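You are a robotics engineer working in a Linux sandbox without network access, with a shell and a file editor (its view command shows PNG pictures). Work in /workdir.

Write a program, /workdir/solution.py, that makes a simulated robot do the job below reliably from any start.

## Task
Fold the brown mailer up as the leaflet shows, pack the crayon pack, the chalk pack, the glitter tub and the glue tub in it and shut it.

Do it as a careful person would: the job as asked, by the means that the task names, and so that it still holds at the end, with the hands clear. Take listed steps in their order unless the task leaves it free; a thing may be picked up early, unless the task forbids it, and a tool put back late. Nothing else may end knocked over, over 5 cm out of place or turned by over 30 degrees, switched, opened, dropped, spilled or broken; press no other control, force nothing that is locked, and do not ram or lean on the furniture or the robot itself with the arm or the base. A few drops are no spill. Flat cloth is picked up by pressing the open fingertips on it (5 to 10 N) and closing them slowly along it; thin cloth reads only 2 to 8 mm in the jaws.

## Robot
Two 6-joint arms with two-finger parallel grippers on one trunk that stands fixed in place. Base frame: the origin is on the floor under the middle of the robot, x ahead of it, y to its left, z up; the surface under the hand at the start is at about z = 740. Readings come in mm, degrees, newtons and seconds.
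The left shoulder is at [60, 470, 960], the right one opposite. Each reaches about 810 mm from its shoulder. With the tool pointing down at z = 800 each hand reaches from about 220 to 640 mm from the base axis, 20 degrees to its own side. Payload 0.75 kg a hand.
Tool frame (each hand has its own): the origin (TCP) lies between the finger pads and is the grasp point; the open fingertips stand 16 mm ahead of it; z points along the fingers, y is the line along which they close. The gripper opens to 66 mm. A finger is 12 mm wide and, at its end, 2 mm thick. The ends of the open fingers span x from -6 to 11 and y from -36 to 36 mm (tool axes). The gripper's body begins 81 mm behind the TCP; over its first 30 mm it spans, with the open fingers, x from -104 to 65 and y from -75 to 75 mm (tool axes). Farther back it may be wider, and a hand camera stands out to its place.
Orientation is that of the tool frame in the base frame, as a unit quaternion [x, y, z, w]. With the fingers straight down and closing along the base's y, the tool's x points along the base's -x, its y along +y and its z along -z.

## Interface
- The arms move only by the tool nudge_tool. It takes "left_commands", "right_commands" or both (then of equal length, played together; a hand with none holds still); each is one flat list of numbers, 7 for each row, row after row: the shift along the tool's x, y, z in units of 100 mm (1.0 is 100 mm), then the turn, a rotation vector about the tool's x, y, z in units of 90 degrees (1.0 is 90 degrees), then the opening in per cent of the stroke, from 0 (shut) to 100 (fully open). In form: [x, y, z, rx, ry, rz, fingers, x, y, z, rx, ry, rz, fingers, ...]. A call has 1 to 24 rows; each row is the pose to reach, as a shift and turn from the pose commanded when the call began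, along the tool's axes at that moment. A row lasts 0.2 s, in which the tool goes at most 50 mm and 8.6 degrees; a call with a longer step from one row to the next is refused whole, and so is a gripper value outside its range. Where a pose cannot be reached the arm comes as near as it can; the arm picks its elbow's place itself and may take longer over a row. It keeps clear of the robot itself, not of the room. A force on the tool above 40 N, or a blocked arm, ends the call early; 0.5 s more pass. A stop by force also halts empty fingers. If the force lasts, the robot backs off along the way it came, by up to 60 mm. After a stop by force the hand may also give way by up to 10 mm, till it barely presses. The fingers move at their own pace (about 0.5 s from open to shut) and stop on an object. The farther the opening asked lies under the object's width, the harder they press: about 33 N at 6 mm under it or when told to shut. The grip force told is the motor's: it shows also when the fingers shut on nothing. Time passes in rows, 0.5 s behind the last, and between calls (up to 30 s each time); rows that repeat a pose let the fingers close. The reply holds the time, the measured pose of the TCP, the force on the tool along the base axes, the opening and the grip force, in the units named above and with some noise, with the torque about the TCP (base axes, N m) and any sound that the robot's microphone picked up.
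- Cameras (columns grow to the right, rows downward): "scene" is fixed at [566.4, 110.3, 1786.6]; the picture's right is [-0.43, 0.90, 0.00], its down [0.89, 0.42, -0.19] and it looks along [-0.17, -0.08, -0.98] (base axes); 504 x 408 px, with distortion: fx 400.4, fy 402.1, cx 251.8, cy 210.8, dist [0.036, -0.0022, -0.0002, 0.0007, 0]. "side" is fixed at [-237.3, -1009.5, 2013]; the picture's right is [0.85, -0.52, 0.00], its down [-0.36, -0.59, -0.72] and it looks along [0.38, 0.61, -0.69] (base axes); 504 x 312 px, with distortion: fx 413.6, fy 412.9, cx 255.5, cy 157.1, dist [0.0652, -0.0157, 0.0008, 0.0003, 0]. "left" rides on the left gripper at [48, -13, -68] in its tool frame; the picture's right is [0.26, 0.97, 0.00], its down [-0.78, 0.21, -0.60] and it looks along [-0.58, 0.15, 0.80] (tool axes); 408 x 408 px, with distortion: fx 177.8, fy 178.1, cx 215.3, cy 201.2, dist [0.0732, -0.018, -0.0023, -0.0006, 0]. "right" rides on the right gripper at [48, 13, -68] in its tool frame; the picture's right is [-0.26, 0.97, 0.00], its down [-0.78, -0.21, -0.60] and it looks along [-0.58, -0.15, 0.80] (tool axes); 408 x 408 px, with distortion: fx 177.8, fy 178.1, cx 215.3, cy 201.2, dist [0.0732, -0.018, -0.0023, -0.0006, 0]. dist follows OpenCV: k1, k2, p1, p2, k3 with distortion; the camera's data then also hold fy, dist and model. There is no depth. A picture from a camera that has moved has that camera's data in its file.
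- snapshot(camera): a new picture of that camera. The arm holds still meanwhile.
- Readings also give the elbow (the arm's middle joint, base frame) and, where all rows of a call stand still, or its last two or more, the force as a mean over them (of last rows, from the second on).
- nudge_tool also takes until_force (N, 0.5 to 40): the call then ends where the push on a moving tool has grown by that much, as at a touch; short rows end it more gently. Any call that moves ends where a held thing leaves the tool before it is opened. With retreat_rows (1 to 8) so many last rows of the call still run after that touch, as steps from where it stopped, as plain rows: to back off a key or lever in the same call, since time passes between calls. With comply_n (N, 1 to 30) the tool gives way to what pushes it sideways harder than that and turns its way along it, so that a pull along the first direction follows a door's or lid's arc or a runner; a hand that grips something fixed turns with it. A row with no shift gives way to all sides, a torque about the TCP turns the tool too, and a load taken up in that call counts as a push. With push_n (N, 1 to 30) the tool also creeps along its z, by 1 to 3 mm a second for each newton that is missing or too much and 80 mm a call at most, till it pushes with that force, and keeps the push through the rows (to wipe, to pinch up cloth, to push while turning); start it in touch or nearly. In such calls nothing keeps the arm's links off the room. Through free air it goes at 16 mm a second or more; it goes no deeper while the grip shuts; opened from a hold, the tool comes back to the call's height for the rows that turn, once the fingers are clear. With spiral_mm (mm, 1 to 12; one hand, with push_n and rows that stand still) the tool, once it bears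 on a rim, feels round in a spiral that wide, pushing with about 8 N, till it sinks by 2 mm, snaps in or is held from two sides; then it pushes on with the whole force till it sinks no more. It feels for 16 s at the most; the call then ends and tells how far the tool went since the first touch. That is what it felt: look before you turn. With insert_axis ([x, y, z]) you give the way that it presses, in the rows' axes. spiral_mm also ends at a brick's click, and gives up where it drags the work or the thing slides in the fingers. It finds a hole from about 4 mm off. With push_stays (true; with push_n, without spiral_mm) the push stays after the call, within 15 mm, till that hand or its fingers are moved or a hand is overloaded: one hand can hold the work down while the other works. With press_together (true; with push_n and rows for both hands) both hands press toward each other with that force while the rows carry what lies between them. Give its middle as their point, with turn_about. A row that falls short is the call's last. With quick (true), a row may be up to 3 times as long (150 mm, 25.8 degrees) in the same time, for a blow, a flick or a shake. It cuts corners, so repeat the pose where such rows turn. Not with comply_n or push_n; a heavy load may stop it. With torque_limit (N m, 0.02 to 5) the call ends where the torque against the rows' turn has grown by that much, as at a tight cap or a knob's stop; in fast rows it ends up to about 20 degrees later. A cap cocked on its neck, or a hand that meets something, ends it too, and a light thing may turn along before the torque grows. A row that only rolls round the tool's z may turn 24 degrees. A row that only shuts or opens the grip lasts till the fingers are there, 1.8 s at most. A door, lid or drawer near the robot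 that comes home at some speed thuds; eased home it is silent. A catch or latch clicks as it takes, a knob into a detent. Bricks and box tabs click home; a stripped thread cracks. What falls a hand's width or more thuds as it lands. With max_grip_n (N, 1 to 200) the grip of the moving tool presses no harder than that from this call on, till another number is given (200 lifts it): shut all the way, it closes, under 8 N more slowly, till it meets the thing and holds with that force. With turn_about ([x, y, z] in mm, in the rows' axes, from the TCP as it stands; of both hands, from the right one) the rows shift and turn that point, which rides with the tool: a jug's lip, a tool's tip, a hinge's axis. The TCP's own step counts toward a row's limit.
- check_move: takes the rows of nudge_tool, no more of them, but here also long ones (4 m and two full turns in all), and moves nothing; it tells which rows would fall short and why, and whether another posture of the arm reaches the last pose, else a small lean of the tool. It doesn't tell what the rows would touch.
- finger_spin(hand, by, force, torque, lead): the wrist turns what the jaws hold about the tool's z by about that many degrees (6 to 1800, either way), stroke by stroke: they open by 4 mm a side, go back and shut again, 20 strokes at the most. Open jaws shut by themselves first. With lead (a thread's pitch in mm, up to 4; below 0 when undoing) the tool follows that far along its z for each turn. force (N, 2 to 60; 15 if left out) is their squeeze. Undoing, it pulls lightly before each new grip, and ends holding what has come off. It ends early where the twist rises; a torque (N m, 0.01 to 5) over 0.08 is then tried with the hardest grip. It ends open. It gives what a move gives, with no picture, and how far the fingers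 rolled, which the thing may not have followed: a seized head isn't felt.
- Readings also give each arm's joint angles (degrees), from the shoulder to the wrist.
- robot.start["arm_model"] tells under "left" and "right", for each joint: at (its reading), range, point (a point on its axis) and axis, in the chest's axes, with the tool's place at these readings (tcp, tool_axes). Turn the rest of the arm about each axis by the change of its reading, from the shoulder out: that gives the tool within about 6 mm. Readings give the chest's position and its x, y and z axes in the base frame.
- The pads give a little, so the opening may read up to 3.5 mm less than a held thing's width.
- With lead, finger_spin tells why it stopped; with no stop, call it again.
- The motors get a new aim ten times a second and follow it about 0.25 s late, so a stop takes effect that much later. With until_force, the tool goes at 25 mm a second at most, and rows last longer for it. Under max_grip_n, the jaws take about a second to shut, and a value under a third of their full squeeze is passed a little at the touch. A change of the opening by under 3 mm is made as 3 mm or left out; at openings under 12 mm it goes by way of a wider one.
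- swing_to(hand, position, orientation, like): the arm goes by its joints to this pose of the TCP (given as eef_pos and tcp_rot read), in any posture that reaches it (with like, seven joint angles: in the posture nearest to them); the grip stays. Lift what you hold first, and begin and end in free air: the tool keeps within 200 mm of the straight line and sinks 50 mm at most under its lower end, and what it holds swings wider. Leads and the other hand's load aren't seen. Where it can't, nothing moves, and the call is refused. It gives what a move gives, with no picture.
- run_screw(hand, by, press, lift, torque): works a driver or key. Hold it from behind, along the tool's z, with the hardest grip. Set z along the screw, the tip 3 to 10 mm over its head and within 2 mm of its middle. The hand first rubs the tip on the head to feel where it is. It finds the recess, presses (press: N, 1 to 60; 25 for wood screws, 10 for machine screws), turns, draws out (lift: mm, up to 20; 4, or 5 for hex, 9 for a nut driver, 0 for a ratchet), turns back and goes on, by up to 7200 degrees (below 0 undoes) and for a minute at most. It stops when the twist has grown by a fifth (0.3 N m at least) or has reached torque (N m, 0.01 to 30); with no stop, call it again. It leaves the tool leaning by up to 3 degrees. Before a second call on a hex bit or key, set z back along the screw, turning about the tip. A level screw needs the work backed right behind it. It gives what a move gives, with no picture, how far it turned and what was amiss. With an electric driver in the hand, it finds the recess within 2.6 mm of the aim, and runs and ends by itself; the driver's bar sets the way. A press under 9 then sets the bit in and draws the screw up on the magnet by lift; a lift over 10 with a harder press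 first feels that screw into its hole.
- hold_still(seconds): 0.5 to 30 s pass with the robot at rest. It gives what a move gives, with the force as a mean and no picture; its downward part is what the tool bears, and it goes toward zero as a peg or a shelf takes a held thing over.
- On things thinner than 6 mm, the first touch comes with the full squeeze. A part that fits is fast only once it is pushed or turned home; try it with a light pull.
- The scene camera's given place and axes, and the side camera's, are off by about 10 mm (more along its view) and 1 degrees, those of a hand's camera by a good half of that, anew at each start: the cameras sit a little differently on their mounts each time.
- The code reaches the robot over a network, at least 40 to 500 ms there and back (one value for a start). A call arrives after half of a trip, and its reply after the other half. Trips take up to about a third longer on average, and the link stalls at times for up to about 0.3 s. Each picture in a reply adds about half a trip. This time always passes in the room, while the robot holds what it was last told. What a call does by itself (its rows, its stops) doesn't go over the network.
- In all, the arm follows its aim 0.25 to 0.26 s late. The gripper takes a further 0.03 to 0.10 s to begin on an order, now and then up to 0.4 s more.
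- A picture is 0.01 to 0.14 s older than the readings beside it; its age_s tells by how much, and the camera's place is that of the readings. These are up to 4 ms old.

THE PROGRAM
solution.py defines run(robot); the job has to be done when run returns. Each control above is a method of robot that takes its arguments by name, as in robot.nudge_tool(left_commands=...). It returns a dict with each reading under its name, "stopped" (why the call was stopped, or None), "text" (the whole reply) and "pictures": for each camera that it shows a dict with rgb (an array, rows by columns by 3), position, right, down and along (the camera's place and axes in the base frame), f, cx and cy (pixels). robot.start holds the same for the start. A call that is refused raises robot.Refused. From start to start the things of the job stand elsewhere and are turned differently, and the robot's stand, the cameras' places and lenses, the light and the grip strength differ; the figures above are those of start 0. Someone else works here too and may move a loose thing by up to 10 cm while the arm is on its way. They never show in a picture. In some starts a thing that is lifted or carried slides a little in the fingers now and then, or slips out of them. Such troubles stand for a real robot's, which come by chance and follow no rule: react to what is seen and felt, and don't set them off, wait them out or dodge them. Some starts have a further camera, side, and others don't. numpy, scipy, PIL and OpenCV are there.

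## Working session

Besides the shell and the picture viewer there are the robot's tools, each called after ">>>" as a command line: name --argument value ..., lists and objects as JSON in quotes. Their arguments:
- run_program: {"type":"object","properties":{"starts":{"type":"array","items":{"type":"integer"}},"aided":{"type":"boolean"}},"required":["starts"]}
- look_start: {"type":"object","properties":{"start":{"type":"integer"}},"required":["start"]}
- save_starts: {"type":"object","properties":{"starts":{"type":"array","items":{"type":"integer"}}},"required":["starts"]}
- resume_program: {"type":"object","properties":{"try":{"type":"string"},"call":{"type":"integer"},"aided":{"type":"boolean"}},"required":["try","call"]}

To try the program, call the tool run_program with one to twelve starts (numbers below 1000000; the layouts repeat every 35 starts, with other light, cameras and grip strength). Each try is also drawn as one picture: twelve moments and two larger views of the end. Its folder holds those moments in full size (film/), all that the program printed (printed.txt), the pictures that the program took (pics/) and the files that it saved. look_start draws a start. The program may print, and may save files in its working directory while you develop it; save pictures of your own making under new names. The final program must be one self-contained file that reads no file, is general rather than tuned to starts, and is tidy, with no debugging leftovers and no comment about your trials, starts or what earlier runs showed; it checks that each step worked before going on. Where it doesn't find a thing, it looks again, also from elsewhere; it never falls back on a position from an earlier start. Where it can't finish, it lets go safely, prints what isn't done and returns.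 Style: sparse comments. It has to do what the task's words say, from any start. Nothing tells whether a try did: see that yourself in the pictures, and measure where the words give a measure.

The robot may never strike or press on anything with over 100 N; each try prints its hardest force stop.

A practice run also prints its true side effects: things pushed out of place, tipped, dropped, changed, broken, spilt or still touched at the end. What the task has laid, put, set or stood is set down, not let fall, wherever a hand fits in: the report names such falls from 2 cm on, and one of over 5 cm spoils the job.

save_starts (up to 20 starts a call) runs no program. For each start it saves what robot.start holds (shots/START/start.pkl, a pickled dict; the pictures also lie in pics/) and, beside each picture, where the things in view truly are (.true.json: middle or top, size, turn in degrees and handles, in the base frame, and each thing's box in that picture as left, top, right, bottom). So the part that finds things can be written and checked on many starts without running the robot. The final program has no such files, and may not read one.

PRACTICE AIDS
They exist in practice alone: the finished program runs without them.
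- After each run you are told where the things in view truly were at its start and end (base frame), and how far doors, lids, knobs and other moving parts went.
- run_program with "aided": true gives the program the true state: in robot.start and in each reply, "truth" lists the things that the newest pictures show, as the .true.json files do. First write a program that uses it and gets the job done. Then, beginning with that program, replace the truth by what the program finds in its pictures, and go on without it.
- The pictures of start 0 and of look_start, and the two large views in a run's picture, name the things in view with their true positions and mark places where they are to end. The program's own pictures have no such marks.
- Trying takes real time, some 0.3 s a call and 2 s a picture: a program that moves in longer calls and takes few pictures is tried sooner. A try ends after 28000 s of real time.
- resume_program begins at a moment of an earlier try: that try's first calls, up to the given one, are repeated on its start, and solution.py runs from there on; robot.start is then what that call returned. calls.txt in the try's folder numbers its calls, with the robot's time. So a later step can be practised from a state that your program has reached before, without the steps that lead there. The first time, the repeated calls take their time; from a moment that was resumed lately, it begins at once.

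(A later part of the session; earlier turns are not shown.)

```bash
cd /workdir && wc -l src/*.py && cat src/prim.py
```

```text
   357 src/core.py
   176 src/dev.py
    74 src/goods.py
    78 src/main.py
   227 src/pack.py
   574 src/prim.py
   466 src/see.py
   148 src/task.py
  2100 total


# ---------------------------------------------------------------- moving and holding the mailer

ASKEW, LID_FAR, RIGHT_OUT, LEFT_OUT = (295, 299, -17), (328, 240, -88), (385, 215, 85), (390, 200, -88)
FLIPS = 1, -1


class Section:
    """The upright plane across a crease. Angles rise from the table outside the crease and go on over it."""

    def __init__(self, box, u, v, out, flip=-1, lean=0):
        self.origin, self.out, self.flip, self.lean = box(u, v, HALF_THICK), box.axes @ [*out, 0], flip, lean

    def way(self, angle):
        return self.out * cos(angle) + UP * sin(angle)

    def at(self, *links):
        return self.origin + sum(length * self.way(angle) for length, angle in zip(links[::2], links[1::2]))

    def push(self, down, inward=0):
        return -down * UP - inward * self.out

    def hand(self, point, angle, width=0, finger=0, load=NO_LOAD):
        """The hand pointing back along an angle, with its inner (+1) or outer (-1) fingertip at a point."""
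        axes = tool_axes(-self.way(angle), self.way(angle + 90) * self.flip) @ spin([0, self.lean, 0])
        point = point + 4 * sin(abs(self.lean)) * self.way(angle)
        return (*put(fingertip(finger * self.flip, width), point, axes), width, load)


def camera_down(along, closing):
    axes = tool_axes(along, closing)
    return axes if axes[2, 0] < 0 else axes @ spin([0, 0, 180])


def pinch_card(job, arm):
    job.grip(arm, 0)
    need(arm.width > 1, "the fingers missed the card")


def carry(job, station):
    """Slide the flat blank toward a station, as far as the arm gets, with two fingertips set in its slots."""
    arm = job.left

    def at(m, w, side, lean, down=0, ahead=0):
        axes = camera_down(-UP * cos(lean) - m.u * sin(lean), m.v)
        return (*put(np.array([8.0, 0, 16.5]), m(95 * side + ahead * np.sign(lean), 0, w), axes), None, -down * UP)

    def reachable(m, hold, margin):
        x, y, yaw = station
        places, wide = [m], y - min(60, 2 * abs(yaw - m.yaw))
        for goal in ((x, wide, m.yaw), (x, wide, yaw), station):
            places += job.places_to(*goal, places[-1])
        return list(takewhile(lambda each: arm.room([at(each, w, *hold) for w in (0, 60)]) > margin, places))

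    holds = lambda: 35 < arm.width < 41
    for ahead in (0, -2, 2, 0):
        hold = max(product((1, -1), (-20, 20, -13, 13)), key=lambda hold: len(reachable(job.box, hold, 3)) * abs(hold[1]))
        job.begin(arm, lambda m: [[(*at(m, 60, *hold)[:2], OPEN)]])
        job.arrive(arm, [at(job.box, 8, *hold, 0, ahead - 1)])
        job.move(arm, [at(job.box, 0.5, *hold, 4, ahead - 1), at(job.box, 0.3, *hold, 4, ahead + 2.5)], step=3, hold=0)
        job.grip(arm, 20, rows=8, force=12)
        places = reachable(job.box, hold, 1.5) if holds() else []
        if places:
            job.move(arm, [at(m, 1, *hold, 2) for m in places], step=20, turn=6, hold=2)
            job.box = places[-1]
        lost = places and not holds()
        job.grip(arm, 46, rows=2)
        job.move(arm, [(arm.aim[0] + 60 * UP, arm.aim[1], None, NO_LOAD)])
        if lost:
            job.park(arm)
            job.box = match_blank(job.view(), np.arange(-200, 90, 4), (350, 200), 400)[0].bent(job.box.angles)
        if places:
            return
    raise Failed("the fingertips did not enter the slots")


def haul(job, station, lift):
    """Move the mailer by what the left hand holds of it."""
    arm, places = job.left, job.places_to(*station)
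    p, axes = job.box.local(arm.aim[0]), job.box.axes.T @ arm.aim[1]
    way = [(m(*p) + lift * UP, m.axes @ axes, None, NO_LOAD) for m in [job.box] + places]
    job.move(arm, way + [(places[-1](*p), way[-1][1])], step=25, turn=7, hold=2)
    job.box = places[-1]


def take_front(job, u, angle, places=(), *choices):
    """Take the front wall by its faces and stand it at an angle."""
    def way(m, flip, lean):
        s, *onward = (Section(each, u, -61.5, (0, -1), flip, lean) for each in [m, *places])
        held = [each.hand(each.at(36, angle), angle + 1) for each in [s, *onward]]
        return [s.hand(s.at(r, m.angles["front"]), 85, 50) for r in (95, 38)], held[:1], held[1:]

    into, held, _ = job.begin(job.left, way, *choices)
    job.move(job.left, into, step=22, free=True)
    job.move(job.left, held, step=4, hold=3, max_grip_n=200)
    need(job.left.width > 1, "the fingers missed the front wall")


def bring(job, station):
    """Make sure that the mailer stands at a station."""
    there = lambda: job.box.apart(job.kept_clear(Mailer(*station, job.box.angles))) < 22
    for _ in range(5):
        if there():
            return
        release(job)
        if job.box.angles["front"] < 55:
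            carry(job, station)
        else:
            take_front(job, 0, 88, job.places_to(*station), FLIPS, (0, 15, -15, 30, -30))
            haul(job, station, 2)
            job.let_go(job.left, 60, 44)
        job.see(job.left)
    need(there(), "the mailer could not be moved into reach")


def lift_off(job):
    (p, axes), job.held = job.right.aim, None
    job.move(job.right, [(p, axes, None, NO_LOAD), (p + 15 * UP, axes), backed((p + 15 * UP, axes), 110)], step=30, hold=0)


def release(job):
    if job.held:
        lift_off(job)
        job.aside(job.right)


def bear_on(job, way, force, *choices):
    """The right hand comes in by a way and presses down at its end."""
    into, down = job.begin(job.right, way, *choices)
    job.held = "touch"
    job.arrive(job.right, into[1:], 1.5)
    job.move(job.right, down + [(*down[-1][:2], None, -force * UP)], step=3)


def pin(job, side):
    """Hold a flat side flap down."""
    def way(m, lean):
        axes = camera_down(-UP * cos(lean) - side * m.u * sin(lean), m.v)
        at = lambda w: (*put(np.array([9.3, 0, 16]), m(162 if side > 0 else -150, -6, w), axes), 60)
        return [backed(at(30), 25), at(9)], [at(2)]

    if job.held != "pin":
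        release(job)
        bear_on(job, way, 14, (42, 46))
        job.held = "pin"


def prop(job):
    """Hold the left flap down with one finger while the other stands the back wall up by its flat ear."""
    def at(m, wall, w):
        along = -UP * cos(43) + m.u * sin(43)
        axes = rot(along, 16) @ camera_down(along, m.v)
        rear, depth = np.sign(axes[:, 1] @ m.v), np.arange(75)
        p = put(np.array([9.3, -rear * OPEN / 2, 16]), m(-137, 0, w), axes)[0]
        u, v, h = m.local(p + np.column_stack([-0.7 - 0.365 * depth, rear * (OPEN / 2 + 0.1 * depth), 16 - depth]) @ axes.T).T
        return p - m.v * (v - 63 - h / np.tan(np.radians(wall)))[(h < 60) & (abs(u) < 155)].min(), axes, OPEN

    def way(m):
        behind = at(m, m.angles["back"] - 9, 9)
        return [backed(behind, 80), behind, at(m, 91, 8)], [at(m, 91, 2)]

    if job.held != "prop":
        take_front(job, 20, 92, (), (-1,), (0,))
        job.move(job.left, [(*job.left.aim, 0, -8 * UP)], hold=0)
        # As the front wall stands up, its ear lays a loose outer wall flat.
        loose = job.box.angles["outer", 1] < 70
        job.expect({"front": 92, **({("outer", 1): 0.1} if loose else {})})
        if job.held:
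            job.let_go(job.right, 80, job.right.opening)
        bear_on(job, way, 18)
        job.held = "prop"
        job.let_go(job.left, 60, 44)
        job.expect({"back": 87, **({"front": 80, ("outer", 1): 11} if loose else {"front": 90})})


def saddle(job):
    """Lay the open fingers across the front right corner: one on the front wall's edge, one on the side wall."""
    def way(m, slope, swivel):
        c, s = cos(45 + swivel), sin(45 + swivel)
        axes = camera_down((m.v * s - m.u * c) * cos(slope) - UP * sin(slope), m.u * s + m.v * c)
        at = lambda w: (*put(np.array([12.3, 0, 1]), m(101 - 34 * s, -61.5 + 34 * c, w), axes), OPEN)
        return [at(105), at(70)], [at(64)]

    if job.held != "saddle":
        release(job)
        job.aside(job.left)
        bear_on(job, way, 16, (21, 27), (0, -10, 10))
        job.held = "saddle"


# ---------------------------------------------------------------- flaps that lie on the table

def flap_section(m, name, offset=0):
    _, (u, v), out, outline = PANELS[name]
    s = Section(m, u + offset * abs(out[1]), v + offset * abs(out[0]), out, 1 if name == "front" else -1)
    return s, np.max((np.array(outline) - (u, v)) @ out)


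def prise(job, name, grip, tilt, offset=0):
    """Press one fingertip down beyond a flap's crease, pinch its edge with the other and tilt the hand."""
    arm = job.left
    notch, gap = (11, 5) if name == "front" else (0, 2.5)
    inside = OPEN - gap + notch - flap_section(job.box, name)[1]

    def hand(m, d, w, tilt, width, down=0, inward=0):
        s = flap_section(m, name, offset)[0]
        return s.hand(s.at(-d, 0, w, 90), 88.1 + tilt, width, 1, s.push(down, inward))

    for attempt in range(4):
        if job.box.angles[name] >= 10:
            return
        job.begin(arm, lambda m: [[hand(m, inside, 70, 0, OPEN)]])
        if job.box.angles[name] >= 10:
            return
        m, force, job.doubts = job.box, min(28, 16 + grip + attempt), {name: (0, 35)}
        s = flap_section(m, name, offset)[0]
        job.arrive(arm, [hand(m, inside, 7, 0, OPEN)])
        job.move(arm, [hand(m, inside, 1.5, 0, OPEN), hand(m, inside, 1.5, 0, OPEN, 14, 2)], step=3, hold=2)
        down, narrow = 14 + force - arm.force[2], OPEN - gap - 10 - tilt / 8
        job.move(arm, [hand(m, inside, 1.5, 0, OPEN, down, 0.09 * force)], hold=0)
        job.grip(arm, narrow, rows=6, force=grip + attempt)
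        width, pivot = arm.width, (s.origin - arm.tip(s.flip)) @ s.out
        way = [hand(m, pivot, 1.5, t, width, down, 0.2 * force) for t in np.linspace(0, tilt, 8)]
        job.move(arm, [(p, axes, narrow, load) for p, axes, _, load in way], step=20, hold=0)
        width = min(OPEN, arm.width + 7)
        eased = hand(m, pivot, 1.5, tilt - 8, width)
        job.move(arm, [hand(m, pivot, 1.5, tilt - 8, width, down / 2), eased, backed(eased, 25), hand(m, pivot - 10, 75, 10, width)],
                 step=14, turn=7, max_grip_n=200)
        job.expect({name: 14})
        job.see(arm)
    need(job.box.angles[name] >= 10, "a flap could not be prised up")


def take_flap(job, name, offset=0):
    """Slide a finger under a raised flap and take it by its faces, at 40 degrees. Returns how far from the crease."""
    arm, angle = job.left, job.box.angles[name]
    length = flap_section(job.box, name)[1]
    depth = min(length * sin(angle) - 3.5, 17)
    r = length - 1.4 * depth - 2

    def way(m):
        s = flap_section(m, name, offset)[0]
        low = lambda d, w: s.hand(s.at(length * cos(angle) - d, 0, w, 90), 44, 30, -1)
        if angle > 30:
            at = lambda r: s.hand(s.at(r, angle), max(angle, 44), 36)
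            return [at(length + 45), at(length + 12)], [at(r)], [s.hand(s.at(r, 40), 44)]
        return ([backed(low(-14, 12), 35), low(-14, 12)], [low(-6, 0.5), low(depth, 0.5)],
                [s.hand(s.at(r, angle + 8), 44, 12), s.hand(s.at(r, 40), 44)])

    near, under, close = job.begin(arm, way)
    job.arrive(arm, near[1:])
    job.move(arm, under, step=6)
    job.move(arm, close, step=3, hold=3, max_grip_n=200)
    need(arm.width > 1, "the fingers missed a flap")
    return r


def swing(s, r, start, end, force):
    """Turn a held flap round its crease, pressing down so that the mailer stays on the table."""
    angles = np.linspace(start, end, int(abs(end - start) / 7) + 2)
    return [s.hand(s.at(r, a), a + 3, 0, 0, s.push(down, 0.28 * down))
            for a, down in zip(angles, force * np.interp(angles, (40, 65, 90), (0.2, 0.35, 1)))]


def fold_front(job):
    arm = job.left
    bring(job, ASKEW)
    prise(job, "front", 13, 42)
    bring(job, ASKEW)
    r = take_flap(job, "front", 45)
    s, job.doubts = flap_section(job.box, "front", 45)[0], {"front": (10, 90)}
    job.move(arm, swing(s, r, 42, 78, 7) + swing(s, r, 75, 42, 0), hold=0)
    job.move(arm, [s.hand(s.at(d, 40), 44, width) for d, width in ((r, 18), (r, 18), (25, 18), (25, 0))], step=6, hold=3)
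    again = swing(s, 25, 140, 140, 7) + swing(s, 25, 133, 100, 3) + swing(s, 25, 107, 140, 7)
    job.move(arm, swing(s, 25, 42, 140, 7) + 5 * again + again[-1:] * 3 + swing(s, 25, 133, 84, 0), hold=0)
    job.let_go(arm, 80, 36)
    job.expect({"front": 80})
    job.see(arm)
    need(job.box.angles["front"] > 70, "the front wall sprang back")


def lift_tuck(job):
    arm = job.left
    bring(job, ASKEW)
    prise(job, "tuck", 14, 46)
    r, job.doubts = take_flap(job, "tuck"), {"tuck": (10, 90)}
    job.move(arm, swing(flap_section(job.box, "tuck")[0], r, 42, 80, 3))
    job.expect({"tuck": 80})
    haul(job, LID_FAR, 5)
    s = flap_section(job.box, "tuck")[0]
    job.move(arm, swing(s, r, 84, 125, 5) + swing(s, r, 118, 80, 0), hold=0)
    job.let_go(arm, 60, 40)
    job.expect({"tuck": 62})
    job.see(arm)
    need(job.box.angles["tuck"] > 50, "the tuck flap sprang back")


def fold_back(job):
    """Raise the back wall by the tuck flap, with the lid as a lever, and work its crease."""
    def way(m):
        s, back = Section(m, 0, 61.5, (0, 1)), m.angles["back"]
        hand = lambda a, h, force=0: s.hand(s.at(183, a, 36, h, -1.5 * bool(force), 90), h + 3, 0, 0, s.push(force))
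        lid = back + m.angles["lid"]
        tuck = max(84, lid + m.angles["tuck"])
        into = [s.hand(s.at(63.1, back, 119.7, lid, r, tuck), tuck + 3, 56) for r in (80, 36)]
        up = [hand(a, np.interp(a, (0, 60, 98), (80, 84, 96))) for a in range(int(lid) + 7, 92, 7)] + [hand(98, 96, 8)]
        over = [hand(a, np.interp(a, (98, 152), (96, 138)), np.interp(a, (98, 120, 150), (8, 5, 3))) for a in range(104, 153, 6)]
        over += (over[-1:] + over[-2:1:-1] + over[3:]) * 4 + over[-1:] * 3
        return into, up, over + [hand(a, np.interp(a, (80, 152), (90, 138))) for a in range(144, 79, -8)]

    arm = job.left
    bring(job, LID_FAR)
    prise(job, ("inner", -1), 11, 42)
    bring(job, LID_FAR)
    pin(job, 1)
    into, up, over = job.begin(arm, way)
    job.move(arm, into, step=22, hold=2, free=True)
    pinch_card(job, arm)
    job.doubts = {"back": (0, 90), "lid": (-20, 30), "tuck": (-10, 70)}
    job.move(arm, up + over, step=26, hold=0)
    job.expect({"back": 74, "lid": 6, "tuck": 10})
    job.doubts = {"back": (0, 90)}
    job.let_go(arm, 45, 30)
    release(job)
    job.see(arm)
    need(job.box.angles["back"] > 60, "the back wall sprang back")


# ---------------------------------------------------------------- flaps that stand free

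def crease(m, name):
    """A flap's crease: a point on it, the flap's way out at an angle, and the way along the crease."""
    parent, (u, v), (du, dv), _ = PANELS[name]
    axes = m.frames()[0][NAMES.index(parent)]
    return m.point(parent, u, v), lambda a: axes @ [du * cos(a), dv * cos(a), sin(a)], axes @ [abs(dv), abs(du), 0]


def push_ear(job, name):
    """Reach behind an ear on the right side with shut fingers and push it round its crease."""
    def way(m, flip, swivel):
        s = Section(m, 103.3, 0, (cos(swivel), sin(swivel)), flip)
        origin, out, axis = crease(m, name)
        origin = origin + axis * (86.5 if name[0] == "back ear" else -86.5)
        hand = lambda a, off=6.5, force=0: s.hand(origin + 38 * out(a) - off * out(a + 90), np.interp(a, (0, 60), (38, 42)),
                                                  0, 0, force * out(a + 90))
        now = max(0, m.angles[name] - 10)
        fold = [hand(a, force=1.5) for a in np.linspace(now, 140, 12)]
        return ([backed(hand(now, 26), 50), hand(now, 26)],
                fold + fold[-1:] * 3 + [hand(a) for a in np.linspace(125, 72, 4)] + [backed(hand(72), 60)])

    into, fold = job.begin(job.left, way, FLIPS, (0, 10, -10, 20, -20, 30, -30))
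    job.move(job.left, into[1:] + fold, step=16, hold=0)
    job.check(name, 70, 0, 90)


def swivel(job, name, along, tilts, r, most):
    """Take a flap by its faces, turn it round its crease and bring it back to where it will rest."""
    rest = 0.6 * (most - 15)

    def way(m, tilt, flip):
        origin, out, axis = crease(m, name)

        def hand(a, width=0):
            axes = tool_axes(-out(a) * cos(tilt) - axis * sin(tilt), out(a + 90) * flip)
            return (*put(fingertip(), origin + along * axis + r * out(a), axes), width)
        now = m.angles[name]
        return ([backed(hand(now, 56), 60), hand(now, 56)],
                [hand(a) for a in np.linspace(now, most, 12)] + [hand(most)] * 2 + [hand(a) for a in np.linspace(most, rest + 6, 6)])

    into, fold = job.begin(job.left, way, tilts, FLIPS, shape={name: 90})
    job.move(job.left, into[1:], step=20, free=True)
    pinch_card(job, job.left)
    job.doubts = {name: (0, 90)}
    job.move(job.left, fold, step=30, hold=0)
    job.let_go(job.left, 60, 30)
    job.check(name, rest, 0, 90)


def squeeze(job, name, along, tilts, r, lead=0):
    """Push a flap round its crease with one open finger, then squeeze it against the panel that it hangs on."""
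    def way(m, tilt, flip, turn):
        origin, out, axis = crease(m, name)
        now, wide = m.angles[name], min(OPEN, r + 23)
        axes = tool_axes(-out(turn) * cos(tilt) - axis * sin(tilt), out(turn + 90) * flip)

        def hand(a, width, off=2, ahead=0):
            point = origin + along * axis + r * out(a) - off * out(a + 90) + ahead * out(90)
            return (*put(fingertip(flip, width), point, axes), width)
        snug = lambda a: r * sin(a) - 2 * cos(a) + 1.5
        fold = [hand(a, wide, np.interp(a - now, (0, 30), (12, 2)), lead * np.interp(a, (now + 8, now + 22, 110, 120), (0, 1, 1, 0.5)))
                for a in np.linspace(now, 120, 9)]
        close = [hand(a, snug(a) + np.interp(a, (120, 150), (20, 0))) for a in np.linspace(130, 168, 5)]
        leave = [hand(a, min(wide, snug(a) + 2 + (168 - a) / 3)) for a in np.linspace(153, 75, 5)]
        return ([backed(hand(now, wide, 30), 45), hand(now, wide, 30)] + fold,
                close + [(*close[-1][:2], 0)], leave + [backed(leave[-1], 60)])

    arm = job.left
    fold, close, leave = job.begin(arm, way, tilts, FLIPS, (0, 10, -10), shape={name: 90})
    job.move(arm, fold[1:], step=12, hold=0, max_grip_n=10)
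    job.move(arm, close, step=16, hold=5)
    width = arm.width
    job.move(arm, leave, step=16, hold=0, max_grip_n=200)
    need(4 < width < 12, "a flap slipped out of the squeeze")
    job.expect({name: 95})


def fold_wing(job, side, most, tilts):
    name = "wing", side
    if job.box.angles[name] < 45:
        swivel(job, name, 170, tilts, 32, most)
    squeeze(job, name, 178, (0, 15, 30), 30, 6)


def lean_lid(job):
    """Push the lid back till it stays out of the way."""
    def way(m, flip, lean):
        s, now = Section(m, -35, 61.5, (0, 1), flip, lean), m.angles["lid"]
        hand = lambda a, off=4: s.hand(s.at(63, 90, 70, 90 + a, off, 180 + a), np.interp(a, (-72, 10), (100, 150)))
        return [hand(now, 25)], [hand(a) for a in (*np.linspace(now, -72, 9), -72, -72, *np.linspace(-72, -20, 5))]

    push, job.doubts = job.begin(job.left, way, FLIPS, (0, 20, -20), shape={"lid": -80})[1], {"lid": (-45, 10)}
    job.move(job.left, push, step=20, hold=0)
    job.check("lid", -28, -45, 10)


# ---------------------------------------------------------------- the rolled side walls

def raise_side(job, side, offset):
    """From a hold on the inner wall: on to the narrow strip beyond it, round the strip's crease and up with the outer wall."""
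    arm, raised = job.left, lambda: job.box.point(("inner", side), side * 232, 0)[2] > TABLE + 60
    if raised():
        return
    prise(job, ("inner", side), 11, 42, -10)
    r = take_flap(job, ("inner", side), offset)
    s = Section(job.box, side * 103.3, offset, (side, 0))
    deep = lambda d: s.hand(s.at(66.4, 22, d, 44), 47, 13)
    turn = lambda a, b: s.hand(s.at(63, a, 3.4, a + b), a + b + 8)
    job.arrive(arm, [s.hand(s.at(69.8, a, r, 44), 47) for a in (0, 8, 15, 22)] + [deep(r + 3), deep(r + 3), deep(0)], step=8)
    job.grip(arm, 0, rows=4)
    job.move(arm, [turn(a, b) for a, b in zip(np.linspace(22, 14, 10), np.linspace(20, 88, 10))]
             + [turn(a, np.interp(a, (14, 85), (88, 45))) for a in np.linspace(14, 85, 11)]
             + [turn(a, 42) for a in np.linspace(77, 45, 5)], step=14, hold=0)
    job.expect({("outer", side): 46, ("top", side): 41, ("inner", side): 13})
    job.let_go(arm, 75, 30)
    job.doubts = {("outer", side): (0, 70), ("top", side): (0, 70)}
    job.see(arm)
    need(raised(), "the side wall fell back")


def rock_way(m, side, v):
    """Pinch the double wall and rock the hand, which draws the tabs down into their slots."""
    s = Section(m, 99.5 * side, v, (side, 0))
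    at = lambda a, opening, down=0: (*s.hand(s.at(24, 90), a, 9)[:2], opening, s.push(down))
    return [at(85, 12)] * 2 + [at(85, 0)] * 6 + [at(92, 0, 6)] * 3 + [at(98, 0, 6)] * 3


def roll_way(m, side, clamp):
    """The fingers across the side wall's corner: one holds the outer wall up, the other turns the inner wall down."""
    s = Section(m, 103.3 * side, -43 if clamp > 3 else -30, (side, 0))
    low = lambda outer: s.at(46, outer, 2, outer - 90)

    def push(outer, tilt, width, force, swung=0):
        p, axes, *rest = s.hand(low(outer), tilt, width, -1, s.push(force / 6, force))
        turn = rot(UP, -25 * side * swung) @ rot(s.way(tilt), 70 * side * swung)
        return (low(outer) + turn @ (p - low(outer)), turn @ axes, *rest)

    def astride(inner):
        deeper = np.interp(inner, (115, 142), (0, 1))
        tip = s.at(63, 90, 6.8, np.interp(inner, (50, 120), (130, 178)), 22 + 33 * deeper, 90 + inner, 1.5, inner)
        across = tip - low(89)
        tilt = np.degrees(np.arctan2(-across @ s.out, across[2])) * (1 - deeper) + 97 * deeper
        width = min(OPEN, (low(90) - tip) @ s.out / sin(tilt))
        load = s.push(np.interp(inner, (115, 145, 160, 168), (1, 5, 4, 0)), np.interp(inner, (110, 140), (clamp, 1)))
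        return s.hand(tip + 16 * deeper * side * np.cross(UP, s.out), tilt, width, 1, load)

    rise = [s.hand(s.at(out, 0, w, 90), 42, 0, -1) for out, w in ((120, 45), (78, 9), (50, 9))]
    rise += [push(a, np.interp(a, (40, 78), (42, 24)), 0, max(0, a - 40) / 24) for a in (30, 42, 54, 66, 78)]
    rise += [push(78, 24, width, 1.6) for width in (20, 40, 64)]
    if clamp > 3:
        # The free finger stands the front wall up; the outer wall, pressed on its edge, then keeps it there.
        turns = np.linspace(0, 1, 9)
        rise += [push(84, 24 + 18 * t, 64, 1.8, t) for t in turns] + [push(86, 42, w, 1.8, 1) for w in (52, 42, 34, 27, 27, 27)]
        rise += [push(89, 42, w, clamp, 1) for w in (26, 26, *range(26, 67, 4))]
        rise += [push(89, 23 + 19 * t * t, OPEN, clamp, t) for t in turns[::-1]]
    else:
        rise += [push(88, 30, 64, clamp)]
    down = [astride(b) for b in (*range(60, 111, 10), *range(115, 151, 5), 156, 162, 162, 168, 168, 168, 173, 173, 173, 177.5)]
    return rise, down[:7], down[7:] + [(*down[-1][:2], 0)] * 4, rock_way(m, side, -27 if clamp > 3 else -14)


def roll_side(job, side, clamp):
    arm, clicks, hinges = job.left, job.clicks, [(name, side) for name in ("outer", "top", "inner", "front ear", "back ear")]
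    if side in job.latched:
        return
    *parts, rock = job.begin(arm, lambda m: roll_way(m, side, clamp))
    try:
        for part in parts:
            job.move(arm, part, step=6, hold=2, max_grip_n=200)
        for _ in range(3):
            if job.clicks < clicks + 2 and 5 < arm.width < 20:
                job.grip(arm, max(12, arm.width + 2), rows=2)
                job.move(arm, rock, step=6, turn=3, hold=2)
    finally:
        if job.clicks > clicks:
            job.latched.add(side)
            job.expect(dict(zip(hinges, (90, 80, 100, 90, 90)), front=88, back=88))
        else:
            job.expect(dict(zip(hinges, (50, 48, 57, 78, 78))))
            job.doubts = dict(zip(hinges, ((0, 90), (30, 90), (0, 90))))
    job.let_go(arm, 80, 36)
    need(side in job.latched, "a side wall did not click home")


def press_side(job, side):
    def way(m, flip, lean):
        axes = tool_axes(m.v * sin(lean) - UP * cos(lean), m.v * flip)
        at = lambda w, force=0: (*put(fingertip(), m(97 * side, -30, w), axes), 0, -force * UP)
        return [at(105), at(72)], [at(66)] + [at(66, 18)] * 4 + [at(66)], [at(105)]

    arm = job.left
    above, down, away = job.begin(arm, way, FLIPS, (0, 8, 16, 24))
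    job.arrive(arm, above[1:])
    job.move(arm, down, step=3, hold=0)
    height = job.box.local(arm.tip())[2]
    job.move(arm, away, hold=0)
    need(height < 76, "the side wall stands too high")
    job.expect({("top", side): 90, ("inner", side): 90, "front": 90, "back": 90})


# ---------------------------------------------------------------- the lid

def shut_way(arm, m, flip, lean):
    """The lid's front corner between the fingertips: they bend the tuck flap in and lead it past the front wall."""
    s = Section(m, -8, 61.5, (0, 1), flip, lean)
    hand = lambda a, r, h, width, off=1.5: s.hand(s.at(63.1, 90, r, 90 + a, off, a), h, width, -1)

    def astride(a, tuck, off=1.5):
        h = max(a + tuck / 2 - 4, np.interp(a, (-25, 10), (78, 72)))
        width = min(70 * cos(tuck / 2) + 3, np.interp(a, (0, 25), (38, OPEN)))
        r = 119.7 - width * sin(90 + a - h) + (1.5 + (width * cos(90 + a - h) - 1.5) * cos(tuck)) / sin(tuck)
        return hand(a, min(r, 112), h, width, off)

    now = m.angles["lid"]
    rest, bend = 100 if now < 15 else m.angles["tuck"] + 8, np.clip(now, 25, 55)
    down = [astride(a, rest) for a in np.linspace(now, bend, 7)] + [astride(bend, tuck) for tuck in np.linspace(rest, 138, 8)]
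    down += [astride(a, np.interp(a, (64, 72), (138, 118))) for a in (*np.linspace(bend, 64, 8), 68, 72)]
    home = (73, 88, 110, 38), (74, 90, 90, 38), (76, 92, 72, 38), (80, 92, 76, 14), (85, 92, 82, 14), (90, 92, 89, 14)
    off = np.interp(now, (0, 25), (12, 1.5))
    return [arm.behind(astride(now, rest, off), 60)], [backed(astride(now, rest, off), 10)] + down, [hand(*row) for row in home]


def shut(job):
    arm = job.left
    if job.box.angles["lid"] < 10:
        bring(job, LEFT_OUT)
    release(job)
    if job.box.angles["lid"] < 72:
        above, down, home = job.begin(arm, partial(shut_way, arm), FLIPS, (0, 15, -15, 30, -30), shape={"lid": 90, "tuck": 90})
        job.arrive(arm, above, 1.5)
        job.doubts = {"lid": (-30, 90), "tuck": (55, 90)}
        job.move(arm, down + home, step=8)
    else:
        at = lambda m, w: (*put(fingertip(), m(0, -35, w), tool_axes(-UP, m.v)), 14)
        job.move(arm, job.begin(arm, lambda m: [[at(m, 125)], [at(m, 66)]])[1], step=8)
    job.move(arm, [(*arm.aim, None, -10 * UP)] * 4 + [(*arm.aim, None, NO_LOAD)])
    job.move(arm, [(arm.aim[0] + 70 * UP, arm.aim[1])], step=15)
    job.expect({"lid": 90, "tuck": 90})
    job.go(arm, (job.box(-175, -20, 110), tool_axes(-UP, job.box.v), OPEN))
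    job.doubts = {"lid": (20, 90)}
    job.see(arm)
    if job.box.angles["lid"] < 72:
        job.expect({"tuck": 70})
    need(job.box.angles["lid"] > 84, "the lid sprang open")
```

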